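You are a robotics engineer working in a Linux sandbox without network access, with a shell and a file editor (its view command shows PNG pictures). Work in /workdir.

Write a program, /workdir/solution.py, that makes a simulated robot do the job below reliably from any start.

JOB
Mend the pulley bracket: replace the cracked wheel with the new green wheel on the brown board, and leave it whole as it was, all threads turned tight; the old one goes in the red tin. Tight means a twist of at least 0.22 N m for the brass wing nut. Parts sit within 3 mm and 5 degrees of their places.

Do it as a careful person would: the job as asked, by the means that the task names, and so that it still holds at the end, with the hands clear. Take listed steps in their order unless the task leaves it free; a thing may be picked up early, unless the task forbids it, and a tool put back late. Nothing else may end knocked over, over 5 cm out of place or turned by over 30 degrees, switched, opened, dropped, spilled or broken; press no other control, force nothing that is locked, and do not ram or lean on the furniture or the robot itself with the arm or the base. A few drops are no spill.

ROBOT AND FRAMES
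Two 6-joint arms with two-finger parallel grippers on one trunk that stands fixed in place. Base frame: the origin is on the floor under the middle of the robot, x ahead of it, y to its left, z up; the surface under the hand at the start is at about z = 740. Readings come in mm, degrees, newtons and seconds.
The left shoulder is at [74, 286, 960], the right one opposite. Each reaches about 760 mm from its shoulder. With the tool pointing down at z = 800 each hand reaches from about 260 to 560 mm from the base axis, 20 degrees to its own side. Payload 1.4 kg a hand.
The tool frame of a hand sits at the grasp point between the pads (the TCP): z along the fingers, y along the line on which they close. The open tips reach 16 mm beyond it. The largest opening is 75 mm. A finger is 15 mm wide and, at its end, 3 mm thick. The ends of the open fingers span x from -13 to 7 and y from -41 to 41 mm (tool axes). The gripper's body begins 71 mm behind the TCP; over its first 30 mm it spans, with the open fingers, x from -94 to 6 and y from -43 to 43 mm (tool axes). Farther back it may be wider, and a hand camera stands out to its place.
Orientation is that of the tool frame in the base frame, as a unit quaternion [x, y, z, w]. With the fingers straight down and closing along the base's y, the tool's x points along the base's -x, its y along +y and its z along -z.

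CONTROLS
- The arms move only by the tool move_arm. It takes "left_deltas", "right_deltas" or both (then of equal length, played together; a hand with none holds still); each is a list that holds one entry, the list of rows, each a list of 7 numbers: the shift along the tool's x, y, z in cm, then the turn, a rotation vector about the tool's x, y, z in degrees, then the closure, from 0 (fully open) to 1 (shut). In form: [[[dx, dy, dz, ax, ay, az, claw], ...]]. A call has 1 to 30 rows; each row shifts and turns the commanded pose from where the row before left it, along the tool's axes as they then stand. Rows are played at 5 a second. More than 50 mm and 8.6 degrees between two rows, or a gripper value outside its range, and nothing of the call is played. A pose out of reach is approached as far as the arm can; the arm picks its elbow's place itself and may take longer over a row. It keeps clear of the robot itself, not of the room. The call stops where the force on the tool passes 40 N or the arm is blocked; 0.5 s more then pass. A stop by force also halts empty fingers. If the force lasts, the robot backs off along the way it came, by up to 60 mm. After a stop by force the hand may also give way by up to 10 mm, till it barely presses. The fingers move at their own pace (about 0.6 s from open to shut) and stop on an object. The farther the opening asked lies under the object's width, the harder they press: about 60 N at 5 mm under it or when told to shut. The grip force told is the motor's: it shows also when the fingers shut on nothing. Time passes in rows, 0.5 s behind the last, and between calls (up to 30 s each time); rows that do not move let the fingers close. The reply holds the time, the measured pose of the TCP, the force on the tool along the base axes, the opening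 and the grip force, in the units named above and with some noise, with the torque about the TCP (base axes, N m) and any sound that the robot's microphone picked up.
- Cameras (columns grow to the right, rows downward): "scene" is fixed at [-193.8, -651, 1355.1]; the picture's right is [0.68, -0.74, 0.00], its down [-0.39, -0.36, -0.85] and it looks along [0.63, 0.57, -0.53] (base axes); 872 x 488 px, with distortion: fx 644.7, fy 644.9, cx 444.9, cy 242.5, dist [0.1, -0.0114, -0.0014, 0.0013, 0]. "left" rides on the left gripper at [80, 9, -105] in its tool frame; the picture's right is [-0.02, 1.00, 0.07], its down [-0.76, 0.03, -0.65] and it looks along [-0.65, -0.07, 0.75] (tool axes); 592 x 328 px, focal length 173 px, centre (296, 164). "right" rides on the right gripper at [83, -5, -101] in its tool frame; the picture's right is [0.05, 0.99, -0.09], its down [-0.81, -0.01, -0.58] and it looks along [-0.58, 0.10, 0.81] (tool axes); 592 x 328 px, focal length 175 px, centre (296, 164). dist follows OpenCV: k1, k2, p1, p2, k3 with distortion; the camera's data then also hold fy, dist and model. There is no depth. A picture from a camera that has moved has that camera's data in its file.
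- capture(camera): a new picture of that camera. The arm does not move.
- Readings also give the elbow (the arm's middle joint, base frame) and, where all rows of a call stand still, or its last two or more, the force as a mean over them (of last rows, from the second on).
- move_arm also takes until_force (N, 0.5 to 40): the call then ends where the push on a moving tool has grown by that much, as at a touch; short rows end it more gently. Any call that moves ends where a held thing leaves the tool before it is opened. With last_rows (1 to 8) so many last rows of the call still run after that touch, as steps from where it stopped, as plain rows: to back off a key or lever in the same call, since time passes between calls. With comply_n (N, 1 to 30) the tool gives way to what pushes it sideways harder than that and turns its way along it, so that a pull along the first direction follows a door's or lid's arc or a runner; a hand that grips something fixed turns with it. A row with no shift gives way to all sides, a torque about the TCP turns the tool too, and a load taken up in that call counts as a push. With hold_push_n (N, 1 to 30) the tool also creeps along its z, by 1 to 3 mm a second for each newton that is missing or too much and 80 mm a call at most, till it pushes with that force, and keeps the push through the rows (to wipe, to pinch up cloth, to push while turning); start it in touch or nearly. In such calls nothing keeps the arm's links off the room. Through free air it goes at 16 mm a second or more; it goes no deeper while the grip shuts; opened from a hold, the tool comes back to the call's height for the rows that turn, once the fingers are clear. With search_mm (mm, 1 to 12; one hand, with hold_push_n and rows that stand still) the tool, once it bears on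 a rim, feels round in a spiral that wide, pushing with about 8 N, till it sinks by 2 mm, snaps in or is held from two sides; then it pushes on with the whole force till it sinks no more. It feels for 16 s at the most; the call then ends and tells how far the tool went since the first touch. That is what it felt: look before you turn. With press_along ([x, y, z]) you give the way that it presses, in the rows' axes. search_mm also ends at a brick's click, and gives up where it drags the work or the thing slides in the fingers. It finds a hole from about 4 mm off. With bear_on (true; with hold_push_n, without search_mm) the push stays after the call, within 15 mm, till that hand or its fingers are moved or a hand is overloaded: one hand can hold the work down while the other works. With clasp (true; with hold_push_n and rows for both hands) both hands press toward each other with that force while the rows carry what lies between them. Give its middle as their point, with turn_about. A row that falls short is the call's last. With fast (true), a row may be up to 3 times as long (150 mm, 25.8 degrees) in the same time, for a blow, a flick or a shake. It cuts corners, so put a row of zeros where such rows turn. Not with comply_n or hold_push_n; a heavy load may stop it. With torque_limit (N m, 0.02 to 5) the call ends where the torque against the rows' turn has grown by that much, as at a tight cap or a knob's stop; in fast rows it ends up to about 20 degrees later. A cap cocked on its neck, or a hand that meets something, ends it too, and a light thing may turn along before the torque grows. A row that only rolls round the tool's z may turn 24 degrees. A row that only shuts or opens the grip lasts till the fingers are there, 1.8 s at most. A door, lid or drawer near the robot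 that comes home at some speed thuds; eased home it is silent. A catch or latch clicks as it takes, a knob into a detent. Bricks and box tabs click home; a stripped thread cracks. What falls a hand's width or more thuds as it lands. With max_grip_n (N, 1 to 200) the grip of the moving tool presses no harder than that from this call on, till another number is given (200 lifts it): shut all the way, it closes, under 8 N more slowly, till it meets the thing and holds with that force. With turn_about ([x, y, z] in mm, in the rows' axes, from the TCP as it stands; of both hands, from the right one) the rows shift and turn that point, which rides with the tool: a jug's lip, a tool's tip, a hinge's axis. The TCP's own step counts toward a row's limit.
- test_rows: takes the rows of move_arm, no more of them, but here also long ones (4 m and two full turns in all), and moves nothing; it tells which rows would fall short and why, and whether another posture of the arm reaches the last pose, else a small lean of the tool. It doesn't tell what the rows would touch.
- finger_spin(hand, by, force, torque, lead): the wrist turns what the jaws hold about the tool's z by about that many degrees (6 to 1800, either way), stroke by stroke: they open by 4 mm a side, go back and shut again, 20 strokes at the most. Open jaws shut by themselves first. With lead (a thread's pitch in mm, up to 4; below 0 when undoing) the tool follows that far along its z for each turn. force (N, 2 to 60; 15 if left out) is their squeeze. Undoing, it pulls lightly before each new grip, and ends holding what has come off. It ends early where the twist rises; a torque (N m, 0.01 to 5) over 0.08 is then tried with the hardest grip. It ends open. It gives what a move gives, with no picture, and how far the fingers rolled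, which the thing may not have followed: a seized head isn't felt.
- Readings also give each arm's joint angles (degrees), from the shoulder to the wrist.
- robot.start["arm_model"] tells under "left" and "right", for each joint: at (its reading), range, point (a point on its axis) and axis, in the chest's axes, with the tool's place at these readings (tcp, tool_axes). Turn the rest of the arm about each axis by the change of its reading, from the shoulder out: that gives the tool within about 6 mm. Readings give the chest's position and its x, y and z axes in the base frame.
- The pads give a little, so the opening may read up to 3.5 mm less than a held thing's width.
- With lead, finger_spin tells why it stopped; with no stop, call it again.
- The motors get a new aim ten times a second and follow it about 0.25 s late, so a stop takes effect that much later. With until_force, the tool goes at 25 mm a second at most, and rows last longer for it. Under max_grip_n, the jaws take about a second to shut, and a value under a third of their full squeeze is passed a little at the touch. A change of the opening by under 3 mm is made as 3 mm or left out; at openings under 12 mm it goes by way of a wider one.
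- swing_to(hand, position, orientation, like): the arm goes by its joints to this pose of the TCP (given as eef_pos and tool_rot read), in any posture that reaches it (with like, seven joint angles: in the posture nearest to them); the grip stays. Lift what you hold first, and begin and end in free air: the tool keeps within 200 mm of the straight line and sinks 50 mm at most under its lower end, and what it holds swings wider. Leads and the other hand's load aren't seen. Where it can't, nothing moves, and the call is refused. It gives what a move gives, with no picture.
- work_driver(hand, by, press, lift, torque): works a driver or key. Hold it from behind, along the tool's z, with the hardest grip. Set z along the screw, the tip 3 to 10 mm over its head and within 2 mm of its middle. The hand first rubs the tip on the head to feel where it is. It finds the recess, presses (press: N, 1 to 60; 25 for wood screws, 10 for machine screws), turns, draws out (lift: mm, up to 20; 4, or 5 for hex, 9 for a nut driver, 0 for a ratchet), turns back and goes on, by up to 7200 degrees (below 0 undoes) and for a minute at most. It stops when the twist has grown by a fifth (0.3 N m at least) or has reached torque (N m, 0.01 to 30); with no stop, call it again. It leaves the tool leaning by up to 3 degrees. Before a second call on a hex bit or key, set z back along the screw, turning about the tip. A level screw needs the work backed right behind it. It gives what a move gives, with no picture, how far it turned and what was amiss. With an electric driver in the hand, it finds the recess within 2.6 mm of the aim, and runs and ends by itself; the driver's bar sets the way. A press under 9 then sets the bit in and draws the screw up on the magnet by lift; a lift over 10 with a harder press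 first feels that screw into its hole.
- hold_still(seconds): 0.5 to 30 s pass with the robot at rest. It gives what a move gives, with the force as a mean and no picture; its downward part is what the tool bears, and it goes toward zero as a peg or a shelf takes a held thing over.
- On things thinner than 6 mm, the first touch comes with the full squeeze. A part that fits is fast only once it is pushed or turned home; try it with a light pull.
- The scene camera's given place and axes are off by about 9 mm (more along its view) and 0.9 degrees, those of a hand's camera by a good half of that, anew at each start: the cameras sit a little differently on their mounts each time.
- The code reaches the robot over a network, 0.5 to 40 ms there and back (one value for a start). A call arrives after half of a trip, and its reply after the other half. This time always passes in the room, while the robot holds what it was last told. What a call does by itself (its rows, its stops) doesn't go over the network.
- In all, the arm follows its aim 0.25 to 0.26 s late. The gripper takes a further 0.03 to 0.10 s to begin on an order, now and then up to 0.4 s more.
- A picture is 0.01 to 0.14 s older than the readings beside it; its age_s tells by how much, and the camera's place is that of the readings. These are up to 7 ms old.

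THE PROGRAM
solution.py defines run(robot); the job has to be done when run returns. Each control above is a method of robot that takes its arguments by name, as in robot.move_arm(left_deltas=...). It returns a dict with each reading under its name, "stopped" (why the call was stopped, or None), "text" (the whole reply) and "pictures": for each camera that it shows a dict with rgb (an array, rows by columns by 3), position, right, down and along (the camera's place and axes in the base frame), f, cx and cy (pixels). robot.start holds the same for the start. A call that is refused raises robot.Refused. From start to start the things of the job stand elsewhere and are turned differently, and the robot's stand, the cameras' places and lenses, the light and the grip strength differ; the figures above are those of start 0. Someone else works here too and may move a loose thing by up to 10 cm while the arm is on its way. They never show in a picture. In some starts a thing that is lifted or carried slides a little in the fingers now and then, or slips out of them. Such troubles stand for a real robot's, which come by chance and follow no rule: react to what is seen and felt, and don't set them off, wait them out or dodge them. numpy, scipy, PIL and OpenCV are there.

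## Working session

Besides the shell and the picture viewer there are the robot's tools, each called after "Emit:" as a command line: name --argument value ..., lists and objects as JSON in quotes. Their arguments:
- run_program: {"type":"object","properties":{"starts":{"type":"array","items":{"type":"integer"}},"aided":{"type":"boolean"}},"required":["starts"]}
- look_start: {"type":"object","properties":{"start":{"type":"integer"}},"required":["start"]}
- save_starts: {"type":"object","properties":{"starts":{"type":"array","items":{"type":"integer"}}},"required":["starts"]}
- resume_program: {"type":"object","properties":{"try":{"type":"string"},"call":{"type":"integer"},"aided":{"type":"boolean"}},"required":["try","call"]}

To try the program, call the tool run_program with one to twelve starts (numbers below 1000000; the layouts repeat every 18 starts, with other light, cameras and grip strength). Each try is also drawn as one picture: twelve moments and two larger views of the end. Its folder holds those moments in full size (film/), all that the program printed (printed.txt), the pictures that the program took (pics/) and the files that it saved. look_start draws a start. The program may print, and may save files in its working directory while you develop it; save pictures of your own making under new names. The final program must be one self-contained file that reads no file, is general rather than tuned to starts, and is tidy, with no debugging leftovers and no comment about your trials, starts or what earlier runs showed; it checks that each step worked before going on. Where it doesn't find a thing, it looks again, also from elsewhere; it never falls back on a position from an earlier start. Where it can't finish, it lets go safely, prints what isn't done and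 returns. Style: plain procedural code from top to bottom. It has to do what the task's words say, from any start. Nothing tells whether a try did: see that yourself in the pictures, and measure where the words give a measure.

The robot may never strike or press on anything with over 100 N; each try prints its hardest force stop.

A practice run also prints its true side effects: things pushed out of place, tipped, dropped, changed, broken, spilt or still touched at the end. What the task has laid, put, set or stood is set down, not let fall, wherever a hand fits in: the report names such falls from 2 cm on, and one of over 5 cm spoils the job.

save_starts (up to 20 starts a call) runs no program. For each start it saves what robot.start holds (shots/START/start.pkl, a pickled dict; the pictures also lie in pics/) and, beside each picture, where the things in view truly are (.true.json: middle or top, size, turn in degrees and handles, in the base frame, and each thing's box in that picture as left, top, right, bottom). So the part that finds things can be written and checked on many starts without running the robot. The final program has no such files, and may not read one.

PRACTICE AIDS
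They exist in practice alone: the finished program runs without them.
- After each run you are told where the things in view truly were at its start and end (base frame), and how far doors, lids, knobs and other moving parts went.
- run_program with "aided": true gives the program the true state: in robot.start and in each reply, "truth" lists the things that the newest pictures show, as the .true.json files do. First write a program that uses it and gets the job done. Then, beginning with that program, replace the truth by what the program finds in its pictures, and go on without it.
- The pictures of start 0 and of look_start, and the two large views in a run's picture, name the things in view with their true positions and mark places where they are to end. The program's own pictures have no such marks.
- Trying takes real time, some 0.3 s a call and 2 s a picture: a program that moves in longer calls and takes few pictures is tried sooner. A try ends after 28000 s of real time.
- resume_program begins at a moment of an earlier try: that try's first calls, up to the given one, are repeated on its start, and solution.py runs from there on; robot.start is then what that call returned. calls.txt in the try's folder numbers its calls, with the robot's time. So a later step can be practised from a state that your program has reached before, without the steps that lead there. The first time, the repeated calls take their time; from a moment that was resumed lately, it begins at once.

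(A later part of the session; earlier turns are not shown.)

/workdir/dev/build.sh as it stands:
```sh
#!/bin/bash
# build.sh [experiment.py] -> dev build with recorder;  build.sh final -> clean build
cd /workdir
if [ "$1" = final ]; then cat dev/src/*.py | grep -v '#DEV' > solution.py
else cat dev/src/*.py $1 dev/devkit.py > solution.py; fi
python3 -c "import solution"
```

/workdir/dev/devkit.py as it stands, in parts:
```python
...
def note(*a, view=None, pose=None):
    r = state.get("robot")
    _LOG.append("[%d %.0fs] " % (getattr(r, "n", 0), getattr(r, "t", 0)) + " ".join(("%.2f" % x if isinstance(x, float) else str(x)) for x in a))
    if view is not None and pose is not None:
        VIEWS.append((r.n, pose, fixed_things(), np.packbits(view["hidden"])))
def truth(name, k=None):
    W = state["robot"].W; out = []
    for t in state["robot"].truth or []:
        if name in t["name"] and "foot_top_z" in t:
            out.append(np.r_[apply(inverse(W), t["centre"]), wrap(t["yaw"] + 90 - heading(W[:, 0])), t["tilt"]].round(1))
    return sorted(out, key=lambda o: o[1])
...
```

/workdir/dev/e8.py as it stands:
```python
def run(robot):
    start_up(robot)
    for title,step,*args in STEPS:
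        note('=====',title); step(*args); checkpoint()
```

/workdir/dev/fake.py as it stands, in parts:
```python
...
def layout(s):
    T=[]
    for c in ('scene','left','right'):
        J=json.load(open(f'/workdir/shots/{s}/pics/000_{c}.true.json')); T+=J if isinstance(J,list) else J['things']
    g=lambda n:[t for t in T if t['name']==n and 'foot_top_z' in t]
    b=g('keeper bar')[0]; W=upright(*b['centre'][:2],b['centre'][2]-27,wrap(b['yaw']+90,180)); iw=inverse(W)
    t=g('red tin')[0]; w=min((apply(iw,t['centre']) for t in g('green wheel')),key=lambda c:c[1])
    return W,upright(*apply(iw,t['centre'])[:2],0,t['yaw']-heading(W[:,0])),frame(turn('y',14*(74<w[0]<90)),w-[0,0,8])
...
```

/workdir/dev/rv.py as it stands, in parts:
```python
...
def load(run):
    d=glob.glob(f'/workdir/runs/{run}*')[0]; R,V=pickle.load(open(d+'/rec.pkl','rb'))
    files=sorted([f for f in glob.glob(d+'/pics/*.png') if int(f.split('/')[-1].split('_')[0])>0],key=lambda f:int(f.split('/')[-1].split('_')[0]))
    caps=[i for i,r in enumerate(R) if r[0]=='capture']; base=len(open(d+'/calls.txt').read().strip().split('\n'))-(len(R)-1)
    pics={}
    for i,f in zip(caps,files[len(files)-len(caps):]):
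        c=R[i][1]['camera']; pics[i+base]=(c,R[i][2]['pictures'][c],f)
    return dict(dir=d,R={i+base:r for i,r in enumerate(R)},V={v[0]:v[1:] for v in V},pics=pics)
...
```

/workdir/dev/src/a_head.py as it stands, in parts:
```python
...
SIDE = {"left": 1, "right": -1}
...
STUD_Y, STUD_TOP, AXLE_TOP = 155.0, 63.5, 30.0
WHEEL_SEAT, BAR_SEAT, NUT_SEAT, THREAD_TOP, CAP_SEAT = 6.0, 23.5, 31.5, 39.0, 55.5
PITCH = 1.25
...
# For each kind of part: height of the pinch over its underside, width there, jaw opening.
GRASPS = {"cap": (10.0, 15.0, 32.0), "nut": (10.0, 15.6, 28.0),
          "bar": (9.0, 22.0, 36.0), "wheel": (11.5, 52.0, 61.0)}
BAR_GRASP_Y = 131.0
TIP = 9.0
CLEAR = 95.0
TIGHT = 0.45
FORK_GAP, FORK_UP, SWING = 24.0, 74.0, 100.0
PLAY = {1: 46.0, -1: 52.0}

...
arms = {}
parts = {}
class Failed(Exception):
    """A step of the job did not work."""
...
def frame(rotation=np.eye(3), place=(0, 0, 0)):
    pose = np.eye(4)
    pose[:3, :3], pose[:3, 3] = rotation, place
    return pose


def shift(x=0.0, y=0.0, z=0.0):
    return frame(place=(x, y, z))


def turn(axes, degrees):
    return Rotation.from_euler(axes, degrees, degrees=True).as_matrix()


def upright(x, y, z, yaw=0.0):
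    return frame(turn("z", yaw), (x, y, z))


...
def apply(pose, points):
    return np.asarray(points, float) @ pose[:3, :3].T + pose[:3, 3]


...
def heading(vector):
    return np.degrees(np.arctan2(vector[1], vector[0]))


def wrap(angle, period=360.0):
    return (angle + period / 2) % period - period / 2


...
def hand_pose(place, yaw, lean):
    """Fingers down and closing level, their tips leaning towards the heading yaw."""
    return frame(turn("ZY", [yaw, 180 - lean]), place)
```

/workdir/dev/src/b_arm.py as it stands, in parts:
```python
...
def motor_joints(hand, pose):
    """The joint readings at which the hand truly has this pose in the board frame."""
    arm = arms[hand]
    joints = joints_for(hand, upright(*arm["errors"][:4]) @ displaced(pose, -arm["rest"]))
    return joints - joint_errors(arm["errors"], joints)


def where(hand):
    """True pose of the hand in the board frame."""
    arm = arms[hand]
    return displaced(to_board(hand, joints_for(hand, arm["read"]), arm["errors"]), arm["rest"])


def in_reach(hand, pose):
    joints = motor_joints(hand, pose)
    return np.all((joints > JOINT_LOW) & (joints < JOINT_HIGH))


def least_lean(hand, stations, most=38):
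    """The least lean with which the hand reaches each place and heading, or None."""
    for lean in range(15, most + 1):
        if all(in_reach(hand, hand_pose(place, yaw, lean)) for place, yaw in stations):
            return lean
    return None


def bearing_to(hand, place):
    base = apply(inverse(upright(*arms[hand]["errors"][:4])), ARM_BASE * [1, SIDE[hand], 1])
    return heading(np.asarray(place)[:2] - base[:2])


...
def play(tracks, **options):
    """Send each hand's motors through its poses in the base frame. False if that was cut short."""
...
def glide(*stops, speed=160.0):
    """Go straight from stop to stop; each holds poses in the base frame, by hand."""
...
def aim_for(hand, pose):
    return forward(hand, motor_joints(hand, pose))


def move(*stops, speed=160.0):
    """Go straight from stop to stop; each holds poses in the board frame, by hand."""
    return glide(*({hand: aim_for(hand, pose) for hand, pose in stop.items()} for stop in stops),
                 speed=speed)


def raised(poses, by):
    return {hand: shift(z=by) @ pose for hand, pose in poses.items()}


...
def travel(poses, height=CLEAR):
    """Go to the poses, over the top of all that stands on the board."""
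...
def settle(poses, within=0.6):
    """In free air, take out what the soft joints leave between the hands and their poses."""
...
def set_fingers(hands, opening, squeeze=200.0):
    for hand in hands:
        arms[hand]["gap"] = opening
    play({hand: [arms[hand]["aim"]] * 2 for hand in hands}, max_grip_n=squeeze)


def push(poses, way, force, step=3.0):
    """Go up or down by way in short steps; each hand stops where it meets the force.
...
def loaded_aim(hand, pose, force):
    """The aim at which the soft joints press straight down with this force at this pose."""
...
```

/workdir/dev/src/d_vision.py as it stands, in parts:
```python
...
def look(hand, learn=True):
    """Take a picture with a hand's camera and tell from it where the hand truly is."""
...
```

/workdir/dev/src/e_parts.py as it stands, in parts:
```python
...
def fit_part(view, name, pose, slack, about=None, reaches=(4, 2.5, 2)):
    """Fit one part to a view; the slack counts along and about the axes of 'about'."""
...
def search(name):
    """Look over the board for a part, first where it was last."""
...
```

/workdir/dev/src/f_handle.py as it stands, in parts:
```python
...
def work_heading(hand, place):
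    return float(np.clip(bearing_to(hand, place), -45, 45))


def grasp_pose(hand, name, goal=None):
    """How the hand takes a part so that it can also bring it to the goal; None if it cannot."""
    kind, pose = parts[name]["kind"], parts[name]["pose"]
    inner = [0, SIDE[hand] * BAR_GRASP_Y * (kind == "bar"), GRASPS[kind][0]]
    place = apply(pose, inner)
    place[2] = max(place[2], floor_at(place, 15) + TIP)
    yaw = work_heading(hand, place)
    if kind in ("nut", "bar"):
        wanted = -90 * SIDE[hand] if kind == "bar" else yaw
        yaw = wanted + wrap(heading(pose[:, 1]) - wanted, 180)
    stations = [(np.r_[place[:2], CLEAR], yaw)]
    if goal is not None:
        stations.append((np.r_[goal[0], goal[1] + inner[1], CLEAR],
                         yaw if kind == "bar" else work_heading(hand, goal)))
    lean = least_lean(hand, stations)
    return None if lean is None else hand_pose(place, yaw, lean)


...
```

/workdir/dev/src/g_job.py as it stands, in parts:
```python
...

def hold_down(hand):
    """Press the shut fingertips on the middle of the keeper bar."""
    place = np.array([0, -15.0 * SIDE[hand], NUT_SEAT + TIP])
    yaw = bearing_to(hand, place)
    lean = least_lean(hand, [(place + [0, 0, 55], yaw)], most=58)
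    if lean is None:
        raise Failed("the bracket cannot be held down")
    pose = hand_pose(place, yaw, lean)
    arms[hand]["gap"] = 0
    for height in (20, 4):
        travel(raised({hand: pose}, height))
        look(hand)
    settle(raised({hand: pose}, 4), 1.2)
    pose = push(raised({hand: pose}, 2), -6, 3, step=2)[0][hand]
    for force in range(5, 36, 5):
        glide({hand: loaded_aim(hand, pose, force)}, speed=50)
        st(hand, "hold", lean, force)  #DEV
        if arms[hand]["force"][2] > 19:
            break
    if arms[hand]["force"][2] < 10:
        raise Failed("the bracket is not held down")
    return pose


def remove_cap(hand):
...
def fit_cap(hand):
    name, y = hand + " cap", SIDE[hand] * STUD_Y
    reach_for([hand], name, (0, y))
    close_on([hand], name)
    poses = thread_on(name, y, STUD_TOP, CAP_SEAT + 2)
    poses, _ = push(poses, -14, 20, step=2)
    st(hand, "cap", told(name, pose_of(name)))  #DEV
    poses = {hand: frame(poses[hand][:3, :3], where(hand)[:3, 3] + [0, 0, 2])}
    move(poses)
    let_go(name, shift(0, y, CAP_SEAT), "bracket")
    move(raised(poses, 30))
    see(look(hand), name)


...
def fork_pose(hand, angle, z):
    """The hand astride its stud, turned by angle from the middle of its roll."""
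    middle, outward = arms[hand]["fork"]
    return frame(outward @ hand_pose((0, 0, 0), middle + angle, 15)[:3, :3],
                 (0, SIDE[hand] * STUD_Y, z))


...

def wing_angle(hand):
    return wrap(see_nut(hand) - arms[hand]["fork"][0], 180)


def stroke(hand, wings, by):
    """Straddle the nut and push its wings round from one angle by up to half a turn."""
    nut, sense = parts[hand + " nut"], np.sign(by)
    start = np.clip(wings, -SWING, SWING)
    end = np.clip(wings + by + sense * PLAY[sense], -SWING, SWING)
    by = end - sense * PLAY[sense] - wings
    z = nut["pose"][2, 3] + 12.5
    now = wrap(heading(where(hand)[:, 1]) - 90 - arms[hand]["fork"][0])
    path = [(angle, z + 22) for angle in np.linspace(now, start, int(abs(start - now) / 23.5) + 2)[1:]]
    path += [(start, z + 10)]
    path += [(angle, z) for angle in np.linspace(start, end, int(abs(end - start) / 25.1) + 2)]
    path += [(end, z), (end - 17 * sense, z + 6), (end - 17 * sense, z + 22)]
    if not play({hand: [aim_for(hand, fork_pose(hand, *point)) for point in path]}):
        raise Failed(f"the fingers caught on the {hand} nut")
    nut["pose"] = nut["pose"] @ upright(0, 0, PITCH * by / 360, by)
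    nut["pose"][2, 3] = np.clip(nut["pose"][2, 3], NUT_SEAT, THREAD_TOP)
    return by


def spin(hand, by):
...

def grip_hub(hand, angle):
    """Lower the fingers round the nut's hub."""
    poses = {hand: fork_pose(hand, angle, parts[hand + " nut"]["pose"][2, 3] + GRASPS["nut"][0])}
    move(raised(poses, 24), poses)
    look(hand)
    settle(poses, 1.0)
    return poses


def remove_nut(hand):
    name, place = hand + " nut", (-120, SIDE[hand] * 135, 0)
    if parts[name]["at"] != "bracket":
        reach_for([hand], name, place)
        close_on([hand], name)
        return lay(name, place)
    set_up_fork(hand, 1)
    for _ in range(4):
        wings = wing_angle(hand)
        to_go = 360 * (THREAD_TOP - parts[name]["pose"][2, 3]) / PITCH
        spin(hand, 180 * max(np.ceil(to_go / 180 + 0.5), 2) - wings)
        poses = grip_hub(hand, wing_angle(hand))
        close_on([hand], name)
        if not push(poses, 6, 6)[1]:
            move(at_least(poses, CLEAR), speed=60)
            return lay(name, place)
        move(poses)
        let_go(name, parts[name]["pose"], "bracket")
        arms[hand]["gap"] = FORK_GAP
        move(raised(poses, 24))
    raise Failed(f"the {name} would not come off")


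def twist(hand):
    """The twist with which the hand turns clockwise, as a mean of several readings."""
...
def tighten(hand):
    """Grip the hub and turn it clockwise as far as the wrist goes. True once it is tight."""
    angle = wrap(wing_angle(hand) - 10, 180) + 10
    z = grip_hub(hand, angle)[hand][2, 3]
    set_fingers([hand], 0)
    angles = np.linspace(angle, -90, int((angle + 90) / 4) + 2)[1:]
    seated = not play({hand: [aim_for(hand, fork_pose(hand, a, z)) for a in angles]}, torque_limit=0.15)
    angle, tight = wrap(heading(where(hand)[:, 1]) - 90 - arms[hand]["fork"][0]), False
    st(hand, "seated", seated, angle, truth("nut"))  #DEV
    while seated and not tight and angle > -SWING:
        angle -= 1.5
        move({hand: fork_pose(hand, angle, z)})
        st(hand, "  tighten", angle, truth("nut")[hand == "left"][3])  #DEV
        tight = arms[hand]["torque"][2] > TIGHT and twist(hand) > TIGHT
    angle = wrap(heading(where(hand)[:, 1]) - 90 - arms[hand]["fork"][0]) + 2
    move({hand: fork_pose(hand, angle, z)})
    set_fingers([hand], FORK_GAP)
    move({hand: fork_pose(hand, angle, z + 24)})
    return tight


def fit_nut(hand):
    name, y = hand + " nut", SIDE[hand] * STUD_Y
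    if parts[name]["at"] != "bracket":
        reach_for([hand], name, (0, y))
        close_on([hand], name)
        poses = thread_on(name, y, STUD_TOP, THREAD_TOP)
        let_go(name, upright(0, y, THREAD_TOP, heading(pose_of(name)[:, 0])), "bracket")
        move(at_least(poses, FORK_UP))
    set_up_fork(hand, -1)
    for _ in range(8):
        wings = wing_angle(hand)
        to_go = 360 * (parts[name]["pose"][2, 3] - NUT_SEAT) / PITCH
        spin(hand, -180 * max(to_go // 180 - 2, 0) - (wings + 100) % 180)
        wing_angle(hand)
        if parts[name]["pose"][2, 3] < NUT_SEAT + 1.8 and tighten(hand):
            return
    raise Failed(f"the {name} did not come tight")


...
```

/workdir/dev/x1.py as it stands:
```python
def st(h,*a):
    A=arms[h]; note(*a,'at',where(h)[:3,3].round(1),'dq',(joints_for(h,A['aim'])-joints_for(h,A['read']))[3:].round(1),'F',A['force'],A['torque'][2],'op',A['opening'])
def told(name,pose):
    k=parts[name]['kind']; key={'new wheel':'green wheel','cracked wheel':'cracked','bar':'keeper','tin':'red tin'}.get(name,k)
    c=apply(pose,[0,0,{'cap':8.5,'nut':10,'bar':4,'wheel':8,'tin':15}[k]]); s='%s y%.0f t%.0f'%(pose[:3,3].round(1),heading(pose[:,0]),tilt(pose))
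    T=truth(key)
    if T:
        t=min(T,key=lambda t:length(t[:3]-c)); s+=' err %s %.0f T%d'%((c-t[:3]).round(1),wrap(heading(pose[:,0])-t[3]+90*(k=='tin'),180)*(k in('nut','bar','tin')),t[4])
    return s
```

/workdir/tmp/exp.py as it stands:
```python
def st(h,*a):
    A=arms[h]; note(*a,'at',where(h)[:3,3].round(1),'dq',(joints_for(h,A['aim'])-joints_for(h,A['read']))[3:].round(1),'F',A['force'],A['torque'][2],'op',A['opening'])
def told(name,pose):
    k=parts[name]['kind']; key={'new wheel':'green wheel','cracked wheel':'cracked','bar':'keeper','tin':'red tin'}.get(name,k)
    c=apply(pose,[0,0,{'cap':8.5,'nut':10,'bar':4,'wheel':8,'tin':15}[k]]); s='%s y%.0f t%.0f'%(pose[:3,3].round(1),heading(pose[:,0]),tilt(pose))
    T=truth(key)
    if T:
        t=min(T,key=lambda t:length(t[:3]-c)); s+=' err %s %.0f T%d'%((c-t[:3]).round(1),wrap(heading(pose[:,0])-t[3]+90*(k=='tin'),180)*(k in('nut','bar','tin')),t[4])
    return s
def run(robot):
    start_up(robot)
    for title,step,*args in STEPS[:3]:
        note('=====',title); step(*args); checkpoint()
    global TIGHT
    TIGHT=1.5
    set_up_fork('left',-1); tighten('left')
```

```bash
cd /workdir && cat > tmp/r2.py <<'E'
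import sys; sys.path.insert(0,'/workdir'); sys.path.insert(0,'/workdir/dev')
from fake import *
print([ (j['range']) for j in pickle.load(open('/workdir/shots/0/start.pkl','rb'))['arm_model']['left']['joints']] if 'joints' in pickle.load(open('/workdir/shots/0/start.pkl','rb'))['arm_model']['left'] else pickle.load(open('/workdir/shots/0/start.pkl','rb'))['arm_model']['left'])
for n,h in ((0,'left'),(1,'left'),(13,'left'),(6,'right'),(10,'right'),(5,'right')):
    W,_,_=layout(n)
    for e in ((0,0,0),(4,0,0),(-4,0,0)):
        arms[h]={'errors':np.r_[W[:3,3],heading(W[:,0]),0,0,e,0.7],'rest':np.zeros(6)}
        out=[]
        for z in (32,76,82,95):
            p=(0,SIDE[h]*131,z); L=least_lean(h,[(p,-90*SIDE[h])],70); out.append(L)
        print(n,h,e,out,motor_joints(h,hand_pose(p,-90*SIDE[h],L or 50)).round())
E
python3 tmp/r2.py
```

```text
{'at': [45.5, 19.81, 0.01, 82.55, 77.33, 90.06, 45.29], 'range': [[-148.0, 173.0], [-88.0, 118.0], [0.0, 0.0], [2.0, 175.0], [-88.0, 88.0], [2.0, 178.0], [-118.0, 118.0]], 'point': [[60.0, 300.0, -40.9], [74.0, 285.7, 0.0], [74.0, 285.7, 0.0], [136.7, 221.9, 248.4], [313.5, 42.1, 254.6], [341.4, 13.6, 180.8], [313.9, 41.7, 145.3]], 'axis': [[0.0, 0.0, -1.0], [0.7132, 0.7009, 0.0], [0.0, 0.0, 0.0], [0.7132, 0.7009, 0.0], [0.7132, 0.7009, 0.0], [0.7009, -0.7132, 0.0055], [-0.0046, 0.0032, 1.0]], 'slides': [False, False, False, False, False, False, False], 'tcp': [270.5, 41.4, 14.1], 'tool_axes': [[-1.0, 0.0037, -0.0046], [0.0037, 1.0, -0.0031], [0.0046, -0.0032, -1.0]]}
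0 left (0, 0, 0) [23, 27, 27, 29] [-33.  66.  32.  68.  26.  60.]
0 left (4, 0, 0) [23, 27, 27, 29] [-33.  66.  32.  64.  26.  60.]
0 left (-4, 0, 0) [23, 27, 27, 29] [-33.  66.  32.  72.  26.  60.]
1 left (0, 0, 0) [40, 44, 45, 47] [-25.  70.  31.  64.  45.  69.]
1 left (4, 0, 0) [40, 44, 45, 47] [-25.  70.  31.  60.  45.  69.]
1 left (-4, 0, 0) [40, 44, 45, 47] [-25.  70.  31.  68.  45.  69.]
13 left (0, 0, 0) [15, 20, 22, 25] [-24.  65.  30.  79.  24.  77.]
13 left (4, 0, 0) [15, 20, 22, 25] [-24.  65.  30.  75.  24.  77.]
13 left (-4, 0, 0) [15, 20, 22, 25] [-24.  65.  30.  83.  24.  77.]
6 right (0, 0, 0) [18, 23, 24, 26] [ 36.  65.  32.  73. -24. -66.]
6 right (4, 0, 0) [18, 23, 24, 26] [ 36.  65.  32.  69. -24. -66.]
6 right (-4, 0, 0) [18, 23, 24, 26] [ 36.  65.  32.  77. -24. -66.]
10 right (0, 0, 0) [15, 15, 15, 15] [ 29.  63.  37.  76. -14. -74.]
10 right (4, 0, 0) [15, 15, 15, 15] [ 29.  63.  37.  72. -14. -74.]
10 right (-4, 0, 0) [15, 15, 15, 15] [ 29.  63.  37.  80. -14. -74.]
5 right (0, 0, 0) [15, 15, 15, 15] [ 21.  60.  40.  76. -14. -75.]
5 right (4, 0, 0) [15, 15, 15, 15] [ 21.  60.  40.  72. -14. -75.]
5 right (-4, 0, 0) [15, 15, 15, 15] [ 21.  60.  40.  80. -14. -75.]
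```

```bash
cd /workdir && python3 - <<'E'
import re
def sub(f,a,b):
    s=open(f).read(); assert s.count(a)==1,(f,a,s.count(a)); open(f,'w').write(s.replace(a,b))
def fn(f,name,new):
    s=open(f).read(); m=re.search(r'^def %s\(.*?(?=^\n\n(?:def |# ---|[A-Z_]+ =)|\Z)'%name,s,re.S|re.M); assert m,name
    open(f,'w').write(s[:m.start()]+new.strip('\n')+'\n'+s[m.end():] if new.strip() else s[:m.start()]+s[m.end():].lstrip('\n'))
open('dev/ed.py','w').write('''import re,glob
def _f(key,rx=False):
    fs=[f for f in sorted(glob.glob('/workdir/dev/src/*.py')) if (re.search(key,open(f).read(),re.M) if rx else key in open(f).read())]; assert len(fs)==1,(key,fs); return fs[0]
def sub(a,b,f=None):
    f=f or _f(a); s=open(f).read(); assert s.count(a)==1,(f,a,s.count(a)); open(f,'w').write(s.replace(a,b))
def fn(new,name=None):
    name=name or re.search(r'def (\\w+)',new).group(1); f=_f(r'^def %s\\('%name,True)
    s=open(f).read(); m=re.search(r'^def %s\\(.*?(?=^\\n\\n(?:def |# ---|[A-Z_]+ =)|\\Z)'%name,s,re.S|re.M)
    open(f,'w').write(s[:m.start()]+new.strip('\\n')+'\\n'+s[m.end():] if new.strip() else s[:m.start()]+s[m.end():].lstrip('\\n'))
''')
E
python3 - <<'E'
import sys; sys.path.insert(0,'/workdir/dev')
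from ed import *
fn('''
def hand_pose(place, yaw, lean, slant=0.0):
    """Fingers down, their tips leaning towards the heading yaw and slanting away from the robot."""
    return frame(turn("YZY", [-slant, yaw, 180 - lean]), place)
''')
fn('''
def least_lean(hand, stations, leans=LEANS):
    """The first lean and slant with which the hand reaches each place and heading, or None."""
    for lean in leans:
        if all(in_reach(hand, hand_pose(place, yaw, *lean)) for place, yaw in stations):
            return lean
    return None
''')
sub('''TIP = 9.0
''','''LEANS = [(lean, 0) for lean in range(15, 39)]
BAR_LEANS = LEANS[:15] + [(30, slant) for slant in range(9)]
TIP = 9.0
''')
sub('"cap": (10.0, 15.0, 32.0)','"cap": (11.0, 15.0, 32.0)')
sub('''    return float(np.clip(bearing_to(hand, place), -45, 45))''','''    return float(np.clip(bearing_to(hand, place), -45, 45))''')
sub('''    yaw = work_heading(hand, place)
    if kind in''','''    yaw = 0 if kind == "cap" and parts[name]["at"] == "bracket" else work_heading(hand, place)
    if kind in''')
sub('''    lean = least_lean(hand, stations)
    return None if lean is None else hand_pose(place, yaw, lean)''','''    lean = least_lean(hand, stations, BAR_LEANS if kind == "bar" else LEANS)
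    return None if lean is None else hand_pose(place, yaw, *lean)''')
fn('''
def hold_down(hand):
    """Press the shut fingertips on the middle of the keeper bar."""
    place = np.array([0, -15.0 * SIDE[hand], NUT_SEAT + TIP])
    poses = [hand_pose(place, 0, 15)]
    poses += [hand_pose(place, bearing_to(hand, place), lean) for lean in range(35, 59)]
    pose = next((pose for pose in poses if in_reach(hand, shift(z=55) @ pose)), None)
    if pose is None:
        raise Failed("the bracket cannot be held down")
    arms[hand]["gap"] = 0
    for height in (20, 4):
        travel(raised({hand: pose}, height))
        look(hand)
    settle(raised({hand: pose}, 4), 1.2)
    pose = push(raised({hand: pose}, 2), -6, 3, step=2)[0][hand]
    for force in range(6, 43, 6):
        glide({hand: loaded_aim(hand, pose, force)}, speed=50)
        st(hand, "hold", force)  #DEV
        if arms[hand]["force"][2] > 21:
            break
    if arms[hand]["force"][2] < 10:
        raise Failed("the bracket is not held down")
    return pose
''')
fn('''
def stroke(hand, wings, by):
    """Straddle the nut and push its wings round from one angle by up to half a turn."""
    nut, sense = parts[hand + " nut"], np.sign(by)
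    step = 25.1 if abs(by) > 200 else 10.0
    start = np.clip(wings, -SWING, SWING)
    end = np.clip(wings + by + sense * PLAY[sense], -SWING, SWING)
    by = end - sense * PLAY[sense] - wings
    z = nut["pose"][2, 3] + 12.5
    now = hand_angle(hand)
    path = [(angle, z + 22) for angle in np.linspace(now, start, int(abs(start - now) / 23.5) + 2)[1:]]
    path += [(start, z + 10)]
    path += [(angle, z) for angle in np.linspace(start, end, min(int(abs(end - start) / step) + 2, 27 - len(path)))]
    path += [(end, z), (end - 17 * sense, z + 6), (end - 17 * sense, z + 22)]
    if not play({hand: [aim_for(hand, fork_pose(hand, *point)) for point in path]}):
        raise Failed(f"the fingers caught on the {hand} nut")
    count_turn(nut, by)
    return by
''')
sub('''def wing_angle(hand):
''','''def hand_angle(hand):
    return wrap(heading(where(hand)[:, 1]) - 90 - arms[hand]["fork"][0])


def wing_angle(hand):
''')
fn('''
def count_turn(nut, by):
    nut["pose"] = nut["pose"] @ upright(0, 0, PITCH * by / 360, by)
    nut["pose"][2, 3] = np.clip(nut["pose"][2, 3], NUT_SEAT, THREAD_TOP)


def see_nut(hand):
    """Check the counted turns of a nut against its picture. Gives the heading of its wings."""
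    name, view = hand + " nut", look(hand, learn=False)
    fits = [fit_part(view, name, upright(0, SIDE[hand] * STUD_Y, z, yaw), (0.3, 0.3, 3, 0.5, 0.5, 15))
            for z in np.linspace(NUT_SEAT, THREAD_TOP, 3) for yaw in range(0, 180, 20)]
    pose, share, _ = max(fits, key=merit)
    note("nut", "%.2f" % share, told(name, pose), parts[name]["pose"][2, 3], heading(parts[name]["pose"][:, 0]))  #DEV
    if share < 0.5:
        raise Failed(f"the {name} is not seen on its stud")
    nut = parts[name]
    count_turn(nut, wrap(heading(pose[:, 0]) - heading(nut["pose"][:, 0]), 180))
    nut["pose"][2, 3] = np.clip(nut["pose"][2, 3], pose[2, 3] - 1.2, pose[2, 3] + 1.2)
    return heading(pose[:, 1])
''','see_nut')
fn('''
def reach_round_nut(hand, opening, angles, clear):
    """Lower the fingers round the nut at the first angle. Gives the poses for all the angles."""
    place = apply(parts[hand + " nut"]["pose"], [0, 0, GRASPS["nut"][0]])
    yaws = arms[hand]["fork"][0] + np.array(angles)
    lean = least_lean(hand, [(np.r_[place[:2], clear], yaw) for yaw in yaws[[0, -1]]])
    if lean is None:
        raise Failed(f"the {hand} nut is out of reach")
    turning = [{hand: hand_pose(place, yaw, *lean)} for yaw in yaws]
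    arms[hand]["gap"] = opening
    move(raised(turning[0], 24), turning[0])
    look(hand)
    settle(turning[0], 1.0)
    return turning
''','grip_hub')
sub('''        poses = grip_hub(hand, wing_angle(hand))
''','''        poses, = reach_round_nut(hand, GRASPS["nut"][2], [wing_angle(hand)], CLEAR)
''')
fn('''
def tighten(hand, wings):
    """Grip the nut by its hub's flats or its wings' tips and turn it on. True once it is tight."""
    angle, opening = min(((wrap(wings + offset - 20, 180) + 20, opening)
                          for offset, opening in NUT_GRIPS), key=lambda grip: abs(grip[0] - 20))
    angles = np.arange(angle, -50, -2.0)
    turning = reach_round_nut(hand, opening, angles, FORK_UP - 8)
    set_fingers([hand], 0)
    st(hand, "gripped", wings, angle, truth("nut"))  #DEV
    play({hand: [aim_for(hand, poses[hand]) for poses in turning[2::2]]}, torque_limit=0.15)
    st(hand, "seated", hand_angle(hand), truth("nut"))  #DEV
    tight = False
    for index in np.nonzero(angles < hand_angle(hand))[0]:
        move(turning[index])
        st(hand, "  tighten", angles[index], [t[3] for t in truth("nut")])  #DEV
        tight = arms[hand]["torque"][2] > TIGHT and twist(hand) > TIGHT
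        if tight:
            break
    eased = turning[np.abs(angles - hand_angle(hand) - 2).argmin()]
    count_turn(parts[hand + " nut"], hand_angle(hand) - angle)
    move(eased)
    set_fingers([hand], opening)
    move(raised(eased, 24))
    arms[hand]["gap"] = FORK_GAP
    return tight
''')
sub('''PLAY = {''','''NUT_GRIPS = ((-22.5, 28.0), (22.5, 28.0), (90.0, 52.0))
PLAY = {''')
sub('''    for _ in range(8):
        wings = wing_angle(hand)
        to_go = 360 * (parts[name]["pose"][2, 3] - NUT_SEAT) / PITCH
        spin(hand, -180 * max(to_go // 180 - 2, 0) - (wings + 100) % 180)
        wing_angle(hand)
        if parts[name]["pose"][2, 3] < NUT_SEAT + 1.8 and tighten(hand):
            return
''','''    for _ in range(20):
        wings = wing_angle(hand)
        to_go = 360 * (parts[name]["pose"][2, 3] - NUT_SEAT) / PITCH
        if to_go > 75:
            spin(hand, wings, -min(to_go - 35, 1260))
        elif tighten(hand, wings):
            return
''')
fn('''
def spin(hand, wings, by):
    """Turn the free-running nut stroke by stroke; above 0 undoes it."""
    sense = np.sign(by)
    while by * sense > 15:
        wings = wrap(wings + 45 * sense, 180) - 45 * sense
        done = stroke(hand, wings, by)
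        wings, by = wings + done, by - done
''')
sub("spin(hand, 180 * max","spin(hand, wings, 180 * max")
sub('''    poses, _ = push(poses, -14, 20, step=2)
''','''    set_fingers([hand], 0)
    poses, _ = push(poses, -18, 26, step=2)
''')
E
cat dev/x1.py dev/e8.py > tmp/exp.py; dev/build.sh tmp/exp.py && dev/fk 1 5 6 9 11 17
```

```text
5 t 570 [399 551s] ===== push the left cap on thread [-13, -14] caps [True, True]
1 t 586 [415 567s] ===== push the left cap on thread [-13, -14] caps [True, True]
9 t 583 [417 564s] ===== push the left cap on thread [-14, -13] caps [True, True]
6 t 585 [417 566s] ===== push the left cap on thread [-13, -13] caps [True, True]
11 t 568 [399 549s] ===== push the left cap on thread [-14, -13] caps [True, True]
17 t 569 [398 550s] ===== push the left cap on thread [-14, -14] caps [True, True]
```

Emit:
run_program --starts '[1,6,8,14,3,10]' --aided true

```text
start 1: the program ran to its end; ended at 279 s after 169 calls; force stops 0; side effects: none; picture: runs/016_start1/film.png
truly, at the start (base frame, mm): green wheel middle [528.0, -55.0, 756.0], turned -100.0 degrees; green wheel middle [516.0, -120.0, 756.0], turned -100.0 degrees; green wheel middle [499.0, -508.0, 750.0], turned -98.0 degrees; green wheel middle [492.0, -250.0, 756.0], turned -100.0 degrees; keeper bar middle [510.0, -152.0, 770.0], turned -100.0 degrees; brass wing nut middle [538.0, 0.0, 784.0], turned -100.0 degrees; thread cap middle [538.0, 0.0, 807.0], turned -100.0 degrees; brass wing nut middle [482.0, -305.0, 784.0], turned -100.0 degrees; thread cap middle [482.0, -305.0, 807.0], turned -100.0 degrees; cracked wheel middle [504.0, -185.0, 756.0], turned -100.0 degrees; red tin top [529.0, 200.0, 746.0], turned -166.0 degrees; brown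 board middle [470.0, -145.0, 741.0], turned -100.0 degrees; washing line bracket middle [510.0, -152.0, 777.0], turned -100.0 degrees; red tin middle [529.0, 200.0, 757.0], turned -166.0 degrees; pulley bracket leaflet middle [725.0, -137.0, 867.0], turned -106.0 degrees
truly, at the end (base frame, mm): green wheel middle [527.0, -55.0, 756.0], turned -100.0 degrees; green wheel middle [515.0, -120.0, 756.0], turned -100.0 degrees; green wheel middle [499.0, -508.0, 750.0], turned -98.0 degrees; green wheel middle [491.0, -249.0, 756.0], turned -100.0 degrees; keeper bar middle [509.0, -152.0, 770.0], turned -100.0 degrees; brass wing nut middle [420.0, 2.0, 752.0], turned 141.0 degrees; thread cap middle [428.0, 63.0, 751.0], turned -122.0 degrees; brass wing nut middle [370.0, -261.0, 752.0], turned 7.0 degrees; thread cap middle [355.0, -322.0, 751.0], turned -95.0 degrees; cracked wheel middle [503.0, -184.0, 756.0], turned -100.0 degrees; red tin top [529.0, 200.0, 746.0], turned -166.0 degrees; washing line bracket middle [509.0, -152.0, 777.0], turned -100.0 degrees; brown board middle [470.0, -145.0, 741.0], turned -100.0 degrees; pulley bracket leaflet middle [725.0, -137.0, 867.0], turned -106.0 degrees; red tin middle [529.0, 200.0, 757.0], turned -166.0 degrees
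):
  File "solution.py", line 1481, in run
    _run(r)
    ~~~~^^^
  File "solution.py", line 1437, in run
    note('=====',title); step(*args); checkpoint()
                         ~~~~^^^^^^^
  File "solution.py", line 1313, in remove_bar
    poses = reach_for(HANDS, "bar", place)
  File "solution.py", line 997, in reach_for
    settle(raised(grasp_poses(hands, name, goal), height), 1.6 if height else 1.1)
                  ~~~~~~~~~~~^^^^^^^^^^^^^^^^^^^
  File "solution.py", line 978, in grasp_poses
    raise Failed(f"the {name} is out of reach")
<run_path>.Failed: the bar is out of reach

start 6: the program ran to its end; ended at 44 s after 31 calls; force stops 0; side effects: none; picture: runs/016_start6/film.png
truly, at the start (base frame, mm): green wheel middle [420.0, 265.0, 768.0], turned -76.0 degrees; green wheel middle [436.0, 201.0, 768.0], turned -76.0 degrees; green wheel middle [587.0, -78.0, 760.0], turned 26.0 degrees; green wheel middle [467.0, 73.0, 768.0], turned -76.0 degrees; keeper bar middle [443.0, 169.0, 782.0], turned -76.0 degrees; brass wing nut middle [407.0, 320.0, 796.0], turned -76.0 degrees; thread cap middle [407.0, 320.0, 819.0], turned -76.0 degrees; brass wing nut middle [480.0, 18.0, 796.0], turned -76.0 degrees; thread cap middle [480.0, 18.0, 819.0], turned -76.0 degrees; cracked wheel middle [451.0, 137.0, 768.0], turned -76.0 degrees; red tin top [331.0, 521.0, 758.0], turned 64.0 degrees; hall door lever middle [409.0, -620.0, 1027.0], turned to -0.0 degrees (shut 0.0, open 40.0); washing line bracket middle [443.0, 169.0, 789.0], turned -76.0 degrees; brown board middle [404.0, 160.0, 753.0], turned -76.0 degrees; red tin middle [331.0, 521.0, 769.0], turned 64.0 degrees; hall door middle [128.0, -688.0, 1005.0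], turned to 0.0 degrees (shut 0.0, open 100.0)
truly, at the end (base frame, mm): green wheel middle [420.0, 265.0, 768.0], turned -76.0 degrees; green wheel middle [436.0, 201.0, 768.0], turned -76.0 degrees; green wheel middle [587.0, -78.0, 760.0], turned 26.0 degrees; green wheel middle [467.0, 73.0, 768.0], turned -76.0 degrees; keeper bar middle [443.0, 169.0, 782.0], turned -76.0 degrees; brass wing nut middle [407.0, 320.0, 796.0], turned -76.0 degrees; thread cap middle [407.0, 320.0, 819.0], turned -76.0 degrees; brass wing nut middle [480.0, 18.0, 796.0], turned -76.0 degrees; thread cap middle [480.0, 18.0, 819.0], turned -76.0 degrees; cracked wheel middle [451.0, 137.0, 768.0], turned -76.0 degrees; red tin top [331.0, 521.0, 758.0], turned 64.0 degrees; brown board middle [404.0, 160.0, 753.0], turned -76.0 degrees; washing line bracket middle [443.0, 169.0, 789.0], turned -76.0 degrees; pulley bracket leaflet middle [631.0, 218.0, 879.0], turned -75.0 degrees; red tin middle [331.0, 521.0, 769.0], turned 64.0 degrees
truly, parts that move: hall door lever turns from 0 (shut) to 40 (open) degrees: -0 at the start, -0 to -0 on the way, -0 at the end; hall door turns from 0 (shut) to 100 (open) degrees: 0 at the start, 0 to 0 on the way, 0 at the end
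last):
  File "solution.py", line 1481, in run
    _run(r)
    ~~~~^^^
  File "solution.py", line 1437, in run
    note('=====',title); step(*args); checkpoint()
                         ~~~~^^^^^^^
  File "solution.py", line 1122, in remove_cap
    resting = {OTHER[hand]: hold_down(OTHER[hand])}
                            ~~~~~~~~~^^^^^^^^^^^^^
  File "solution.py", line 1103, in hold_down
    travel(raised({hand: pose}, height))
    ~~~~~~^^^^^^^^^^^^^^^^^^^^^^^^^^^^^^
  File "solution.py", line 306, in travel
    raise Failed("a move was cut short")
<run_path>.Failed: a move was cut short

start 8: the program ran to its end; ended at 716 s after 539 calls; force stops 0; side effects: none; picture: runs/016_start8/film.png
truly, at the start (base frame, mm): green wheel middle [455.0, 168.0, 768.0], turned -87.0 degrees; green wheel middle [458.0, 102.0, 768.0], turned -87.0 degrees; green wheel middle [479.0, -275.0, 762.0], turned 173.0 degrees; green wheel middle [464.0, -30.0, 768.0], turned -87.0 degrees; keeper bar middle [460.0, 69.0, 781.0], turned -87.0 degrees; brass wing nut middle [453.0, 224.0, 795.0], turned -87.0 degrees; thread cap middle [453.0, 224.0, 818.0], turned -87.0 degrees; brass wing nut middle [467.0, -86.0, 795.0], turned -87.0 degrees; thread cap middle [467.0, -86.0, 818.0], turned -87.0 degrees; cracked wheel middle [461.0, 36.0, 768.0], turned -87.0 degrees; red tin top [398.0, 396.0, 758.0], turned 101.0 degrees; washing line bracket middle [460.0, 69.0, 789.0], turned -87.0 degrees; red tin middle [398.0, 396.0, 769.0], turned 101.0 degrees; brown board middle [420.0, 67.0, 753.0], turned -87.0 degrees; pulley bracket leaflet middle [665.0, 93.0, 878.0], turned -93.0 degrees; hall door middle [-14.0, -712.0, 1005.0], turned to 0.0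 degrees (shut 0.0, open 100.0)
truly, at the end (base frame, mm): green wheel middle [452.0, 178.0, 773.0], turned -87.0 degrees; green wheel middle [455.0, 112.0, 772.0], turned -87.0 degrees; green wheel middle [459.0, 47.0, 771.0], turned -149.0 degrees; green wheel middle [462.0, -20.0, 770.0], turned -87.0 degrees; keeper bar middle [457.0, 80.0, 785.0], turned -87.0 degrees; brass wing nut middle [449.0, 234.0, 801.0], turned -102.0 degrees; thread cap middle [450.0, 233.0, 823.0], turned -100.0 degrees; brass wing nut middle [466.0, -76.0, 796.0], turned 11.0 degrees; thread cap middle [466.0, -76.0, 819.0], turned -62.0 degrees; cracked wheel middle [397.0, 401.0, 766.0], turned -43.0 degrees; red tin top [396.0, 400.0, 758.0], turned 101.0 degrees; washing line bracket middle [457.0, 79.0, 792.0], turned -87.0 degrees; brown board middle [418.0, 72.0, 753.0], turned -87.0 degrees; red tin middle [396.0, 400.0, 769.0], turned 101.0 degrees; pulley bracket leaflet middle [665.0, 93.0, 878.0], turned -93.0 degrees
truly, parts that move: hall door turns from 0 (shut) to 100 (open) degrees: 0 at the start, 0 to 0 on the way, 0 at the end

start 14: the program ran to its end; ended at 1173 s after 1069 calls; force stops 0; side effects: none; picture: runs/016_start14/film.png
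truly, at the start (base frame, mm): green wheel middle [489.0, 66.0, 771.0], turned -99.0 degrees; green wheel middle [478.0, 1.0, 771.0], turned -99.0 degrees; green wheel middle [526.0, -367.0, 757.0], turned -95.0 degrees; green wheel middle [457.0, -129.0, 771.0], turned -99.0 degrees; keeper bar middle [473.0, -32.0, 785.0], turned -99.0 degrees; brass wing nut middle [498.0, 121.0, 799.0], turned -99.0 degrees; thread cap middle [498.0, 121.0, 821.0], turned -99.0 degrees; brass wing nut middle [448.0, -185.0, 799.0], turned -99.0 degrees; thread cap middle [448.0, -185.0, 821.0], turned -99.0 degrees; cracked wheel middle [467.0, -64.0, 771.0], turned -99.0 degrees; red tin top [508.0, 326.0, 761.0], turned -56.0 degrees; washing line bracket middle [473.0, -32.0, 792.0], turned -99.0 degrees; brown board middle [433.0, -25.0, 756.0], turned -99.0 degrees; red tin middle [508.0, 326.0, 772.0], turned -56.0 degrees; pulley bracket leaflet middle [679.0, -23.0, 882.0], turned -94.0 degrees
truly, at the end (base frame, mm): green wheel middle [488.0, 66.0, 771.0], turned -99.0 degrees; green wheel middle [477.0, 0.0, 771.0], turned -99.0 degrees; green wheel middle [466.0, -65.0, 771.0], turned -56.0 degrees; green wheel middle [455.0, -130.0, 771.0], turned -99.0 degrees; keeper bar middle [472.0, -32.0, 785.0], turned -99.0 degrees; brass wing nut middle [496.0, 121.0, 799.0], turned 134.0 degrees; thread cap middle [496.0, 121.0, 823.0], turned -109.0 degrees; brass wing nut middle [446.0, -185.0, 799.0], turned -1.0 degrees; thread cap middle [446.0, -185.0, 821.0], turned -73.0 degrees; cracked wheel middle [510.0, 327.0, 769.0], turned -28.0 degrees; red tin top [507.0, 325.0, 761.0], turned -56.0 degrees; washing line bracket middle [471.0, -32.0, 792.0],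 turned -99.0 degrees; brown board middle [431.0, -26.0, 756.0], turned -99.0 degrees; red tin middle [507.0, 325.0, 772.0], turned -56.0 degrees; pulley bracket leaflet middle [679.0, -23.0, 882.0], turned -94.0 degrees

start 3: the program ran to its end; ended at 703 s after 538 calls; force stops 0; side effects: none; picture: runs/016_start3/film.png
truly, at the start (base frame, mm): green wheel middle [508.0, 112.0, 754.0], turned -92.0 degrees; green wheel middle [506.0, 46.0, 754.0], turned -92.0 degrees; green wheel middle [382.0, -280.0, 748.0], turned 59.0 degrees; green wheel middle [502.0, -86.0, 754.0], turned -92.0 degrees; keeper bar middle [505.0, 13.0, 767.0], turned -92.0 degrees; brass wing nut middle [510.0, 168.0, 781.0], turned -92.0 degrees; thread cap middle [510.0, 168.0, 804.0], turned -92.0 degrees; brass wing nut middle [500.0, -142.0, 781.0], turned -92.0 degrees; thread cap middle [500.0, -142.0, 804.0], turned -92.0 degrees; cracked wheel middle [504.0, -20.0, 754.0], turned -92.0 degrees; red tin top [470.0, 347.0, 744.0], turned 0.0 degrees; brown board middle [465.0, 14.0, 739.0], turned -92.0 degrees; washing line bracket middle [505.0, 13.0, 775.0], turned -92.0 degrees; red tin middle [470.0, 347.0, 755.0], turned 0.0 degrees
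truly, at the end (base frame, mm): green wheel middle [508.0, 113.0, 754.0], turned -92.0 degrees; green wheel middle [506.0, 47.0, 754.0], turned -92.0 degrees; green wheel middle [504.0, -19.0, 754.0], turned 89.0 degrees; green wheel middle [501.0, -85.0, 754.0], turned -92.0 degrees; keeper bar middle [505.0, 14.0, 767.0], turned -92.0 degrees; brass wing nut middle [510.0, 169.0, 781.0], turned -118.0 degrees; thread cap middle [510.0, 169.0, 804.0], turned -108.0 degrees; brass wing nut middle [500.0, -141.0, 781.0], turned -1.0 degrees; thread cap middle [500.0, -141.0, 804.0], turned -70.0 degrees; cracked wheel middle [471.0, 349.0, 752.0], turned -24.0 degrees; red tin top [470.0, 348.0, 744.0], turned 0.0 degrees; washing line bracket middle [505.0, 14.0, 775.0], turned -92.0 degrees; brown board middle [465.0, 15.0, 739.0], turned -92.0 degrees; red tin middle [470.0, 348.0, 755.0], turned 0.0 degrees; pulley bracket leaflet middle [710.0, 22.0, 864.0], turned -92.0 degrees

start 10: the program ran to its end; ended at 906 s after 785 calls; force stops 0; side effects: none; picture: runs/016_start10/film.png
truly, at the start (base frame, mm): green wheel middle [451.0, 174.0, 757.0], turned -76.0 degrees; green wheel middle [468.0, 110.0, 757.0], turned -76.0 degrees; green wheel middle [547.0, -268.0, 751.0], turned -103.0 degrees; green wheel middle [500.0, -18.0, 757.0], turned -76.0 degrees; keeper bar middle [476.0, 78.0, 771.0], turned -76.0 degrees; brass wing nut middle [438.0, 228.0, 785.0], turned -76.0 degrees; thread cap middle [438.0, 228.0, 808.0], turned -76.0 degrees; brass wing nut middle [514.0, -72.0, 785.0], turned -76.0 degrees; thread cap middle [514.0, -72.0, 808.0], turned -76.0 degrees; cracked wheel middle [484.0, 46.0, 757.0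], turned -76.0 degrees; red tin top [353.0, 405.0, 747.0], turned -35.0 degrees; washing line bracket middle [476.0, 78.0, 778.0], turned -76.0 degrees; red tin middle [353.0, 405.0, 758.0], turned -35.0 degrees; brown board middle [437.0, 68.0, 742.0], turned -76.0 degrees; hall door lever middle [450.0, -712.0, 1016.0], turned to -0.0 degrees (shut 0.0, open 40.0); hall door middle [170.0, -783.0, 994.0], turned to 0.0 degrees (shut 0.0, open 100.0)
truly, at the end (base frame, mm): green wheel middle [450.0, 172.0, 757.0], turned -76.0 degrees; green wheel middle [466.0, 108.0, 757.0], turned -76.0 degrees; green wheel middle [482.0, 44.0, 757.0], turned -67.0 degrees; green wheel middle [498.0, -20.0, 757.0], turned -76.0 degrees; keeper bar middle [474.0, 77.0, 771.0], turned -76.0 degrees; brass wing nut middle [436.0, 226.0, 785.0], turned 147.0 degrees; thread cap middle [310.0, 238.0, 752.0], turned -104.0 degrees; brass wing nut middle [511.0, -74.0, 785.0], turned 7.0 degrees; thread cap middle [512.0, -74.0, 809.0], turned -65.0 degrees; cracked wheel middle [354.0, 405.0, 755.0], turned 0.0 degrees; red tin top [353.0, 404.0, 747.0], turned -35.0 degrees; brown board middle [435.0, 67.0, 742.0], turned -76.0 degrees; red tin middle [353.0, 404.0, 758.0], turned -35.0 degrees; washing line bracket middle [474.0, 76.0, 778.0], turned -76.0 degrees; pulley bracket leaflet middle [667.0, 101.0, 868.0], turned -78.0 degrees
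truly, parts that move: hall door lever turns from 0 (shut) to 40 (open) degrees: -0 at the start, -0 to -0 on the way, -0 at the end; hall door turns from 0 (shut) to 100 (open) degrees: 0 at the start, 0 to 0 on the way, 0 at the end
Traceback (most recent call last):
  File "solution.py", line 1481, in run
    _run(r)
    ~~~~^^^
  File "solution.py", line 1437, in run
    note('=====',title); step(*args); checkpoint()
                         ~~~~^^^^^^^
  File "solution.py", line 1142, in fit_cap
    reach_for([hand], name, (0, y))
    ~~~~~~~~~^^^^^^^^^^^^^^^^^^^^^^
  File "solution.py", line 1000, in reach_for
    raise Failed(f"the {name} could not be reached")
<run_path>.Failed: the left cap could not be reached
```

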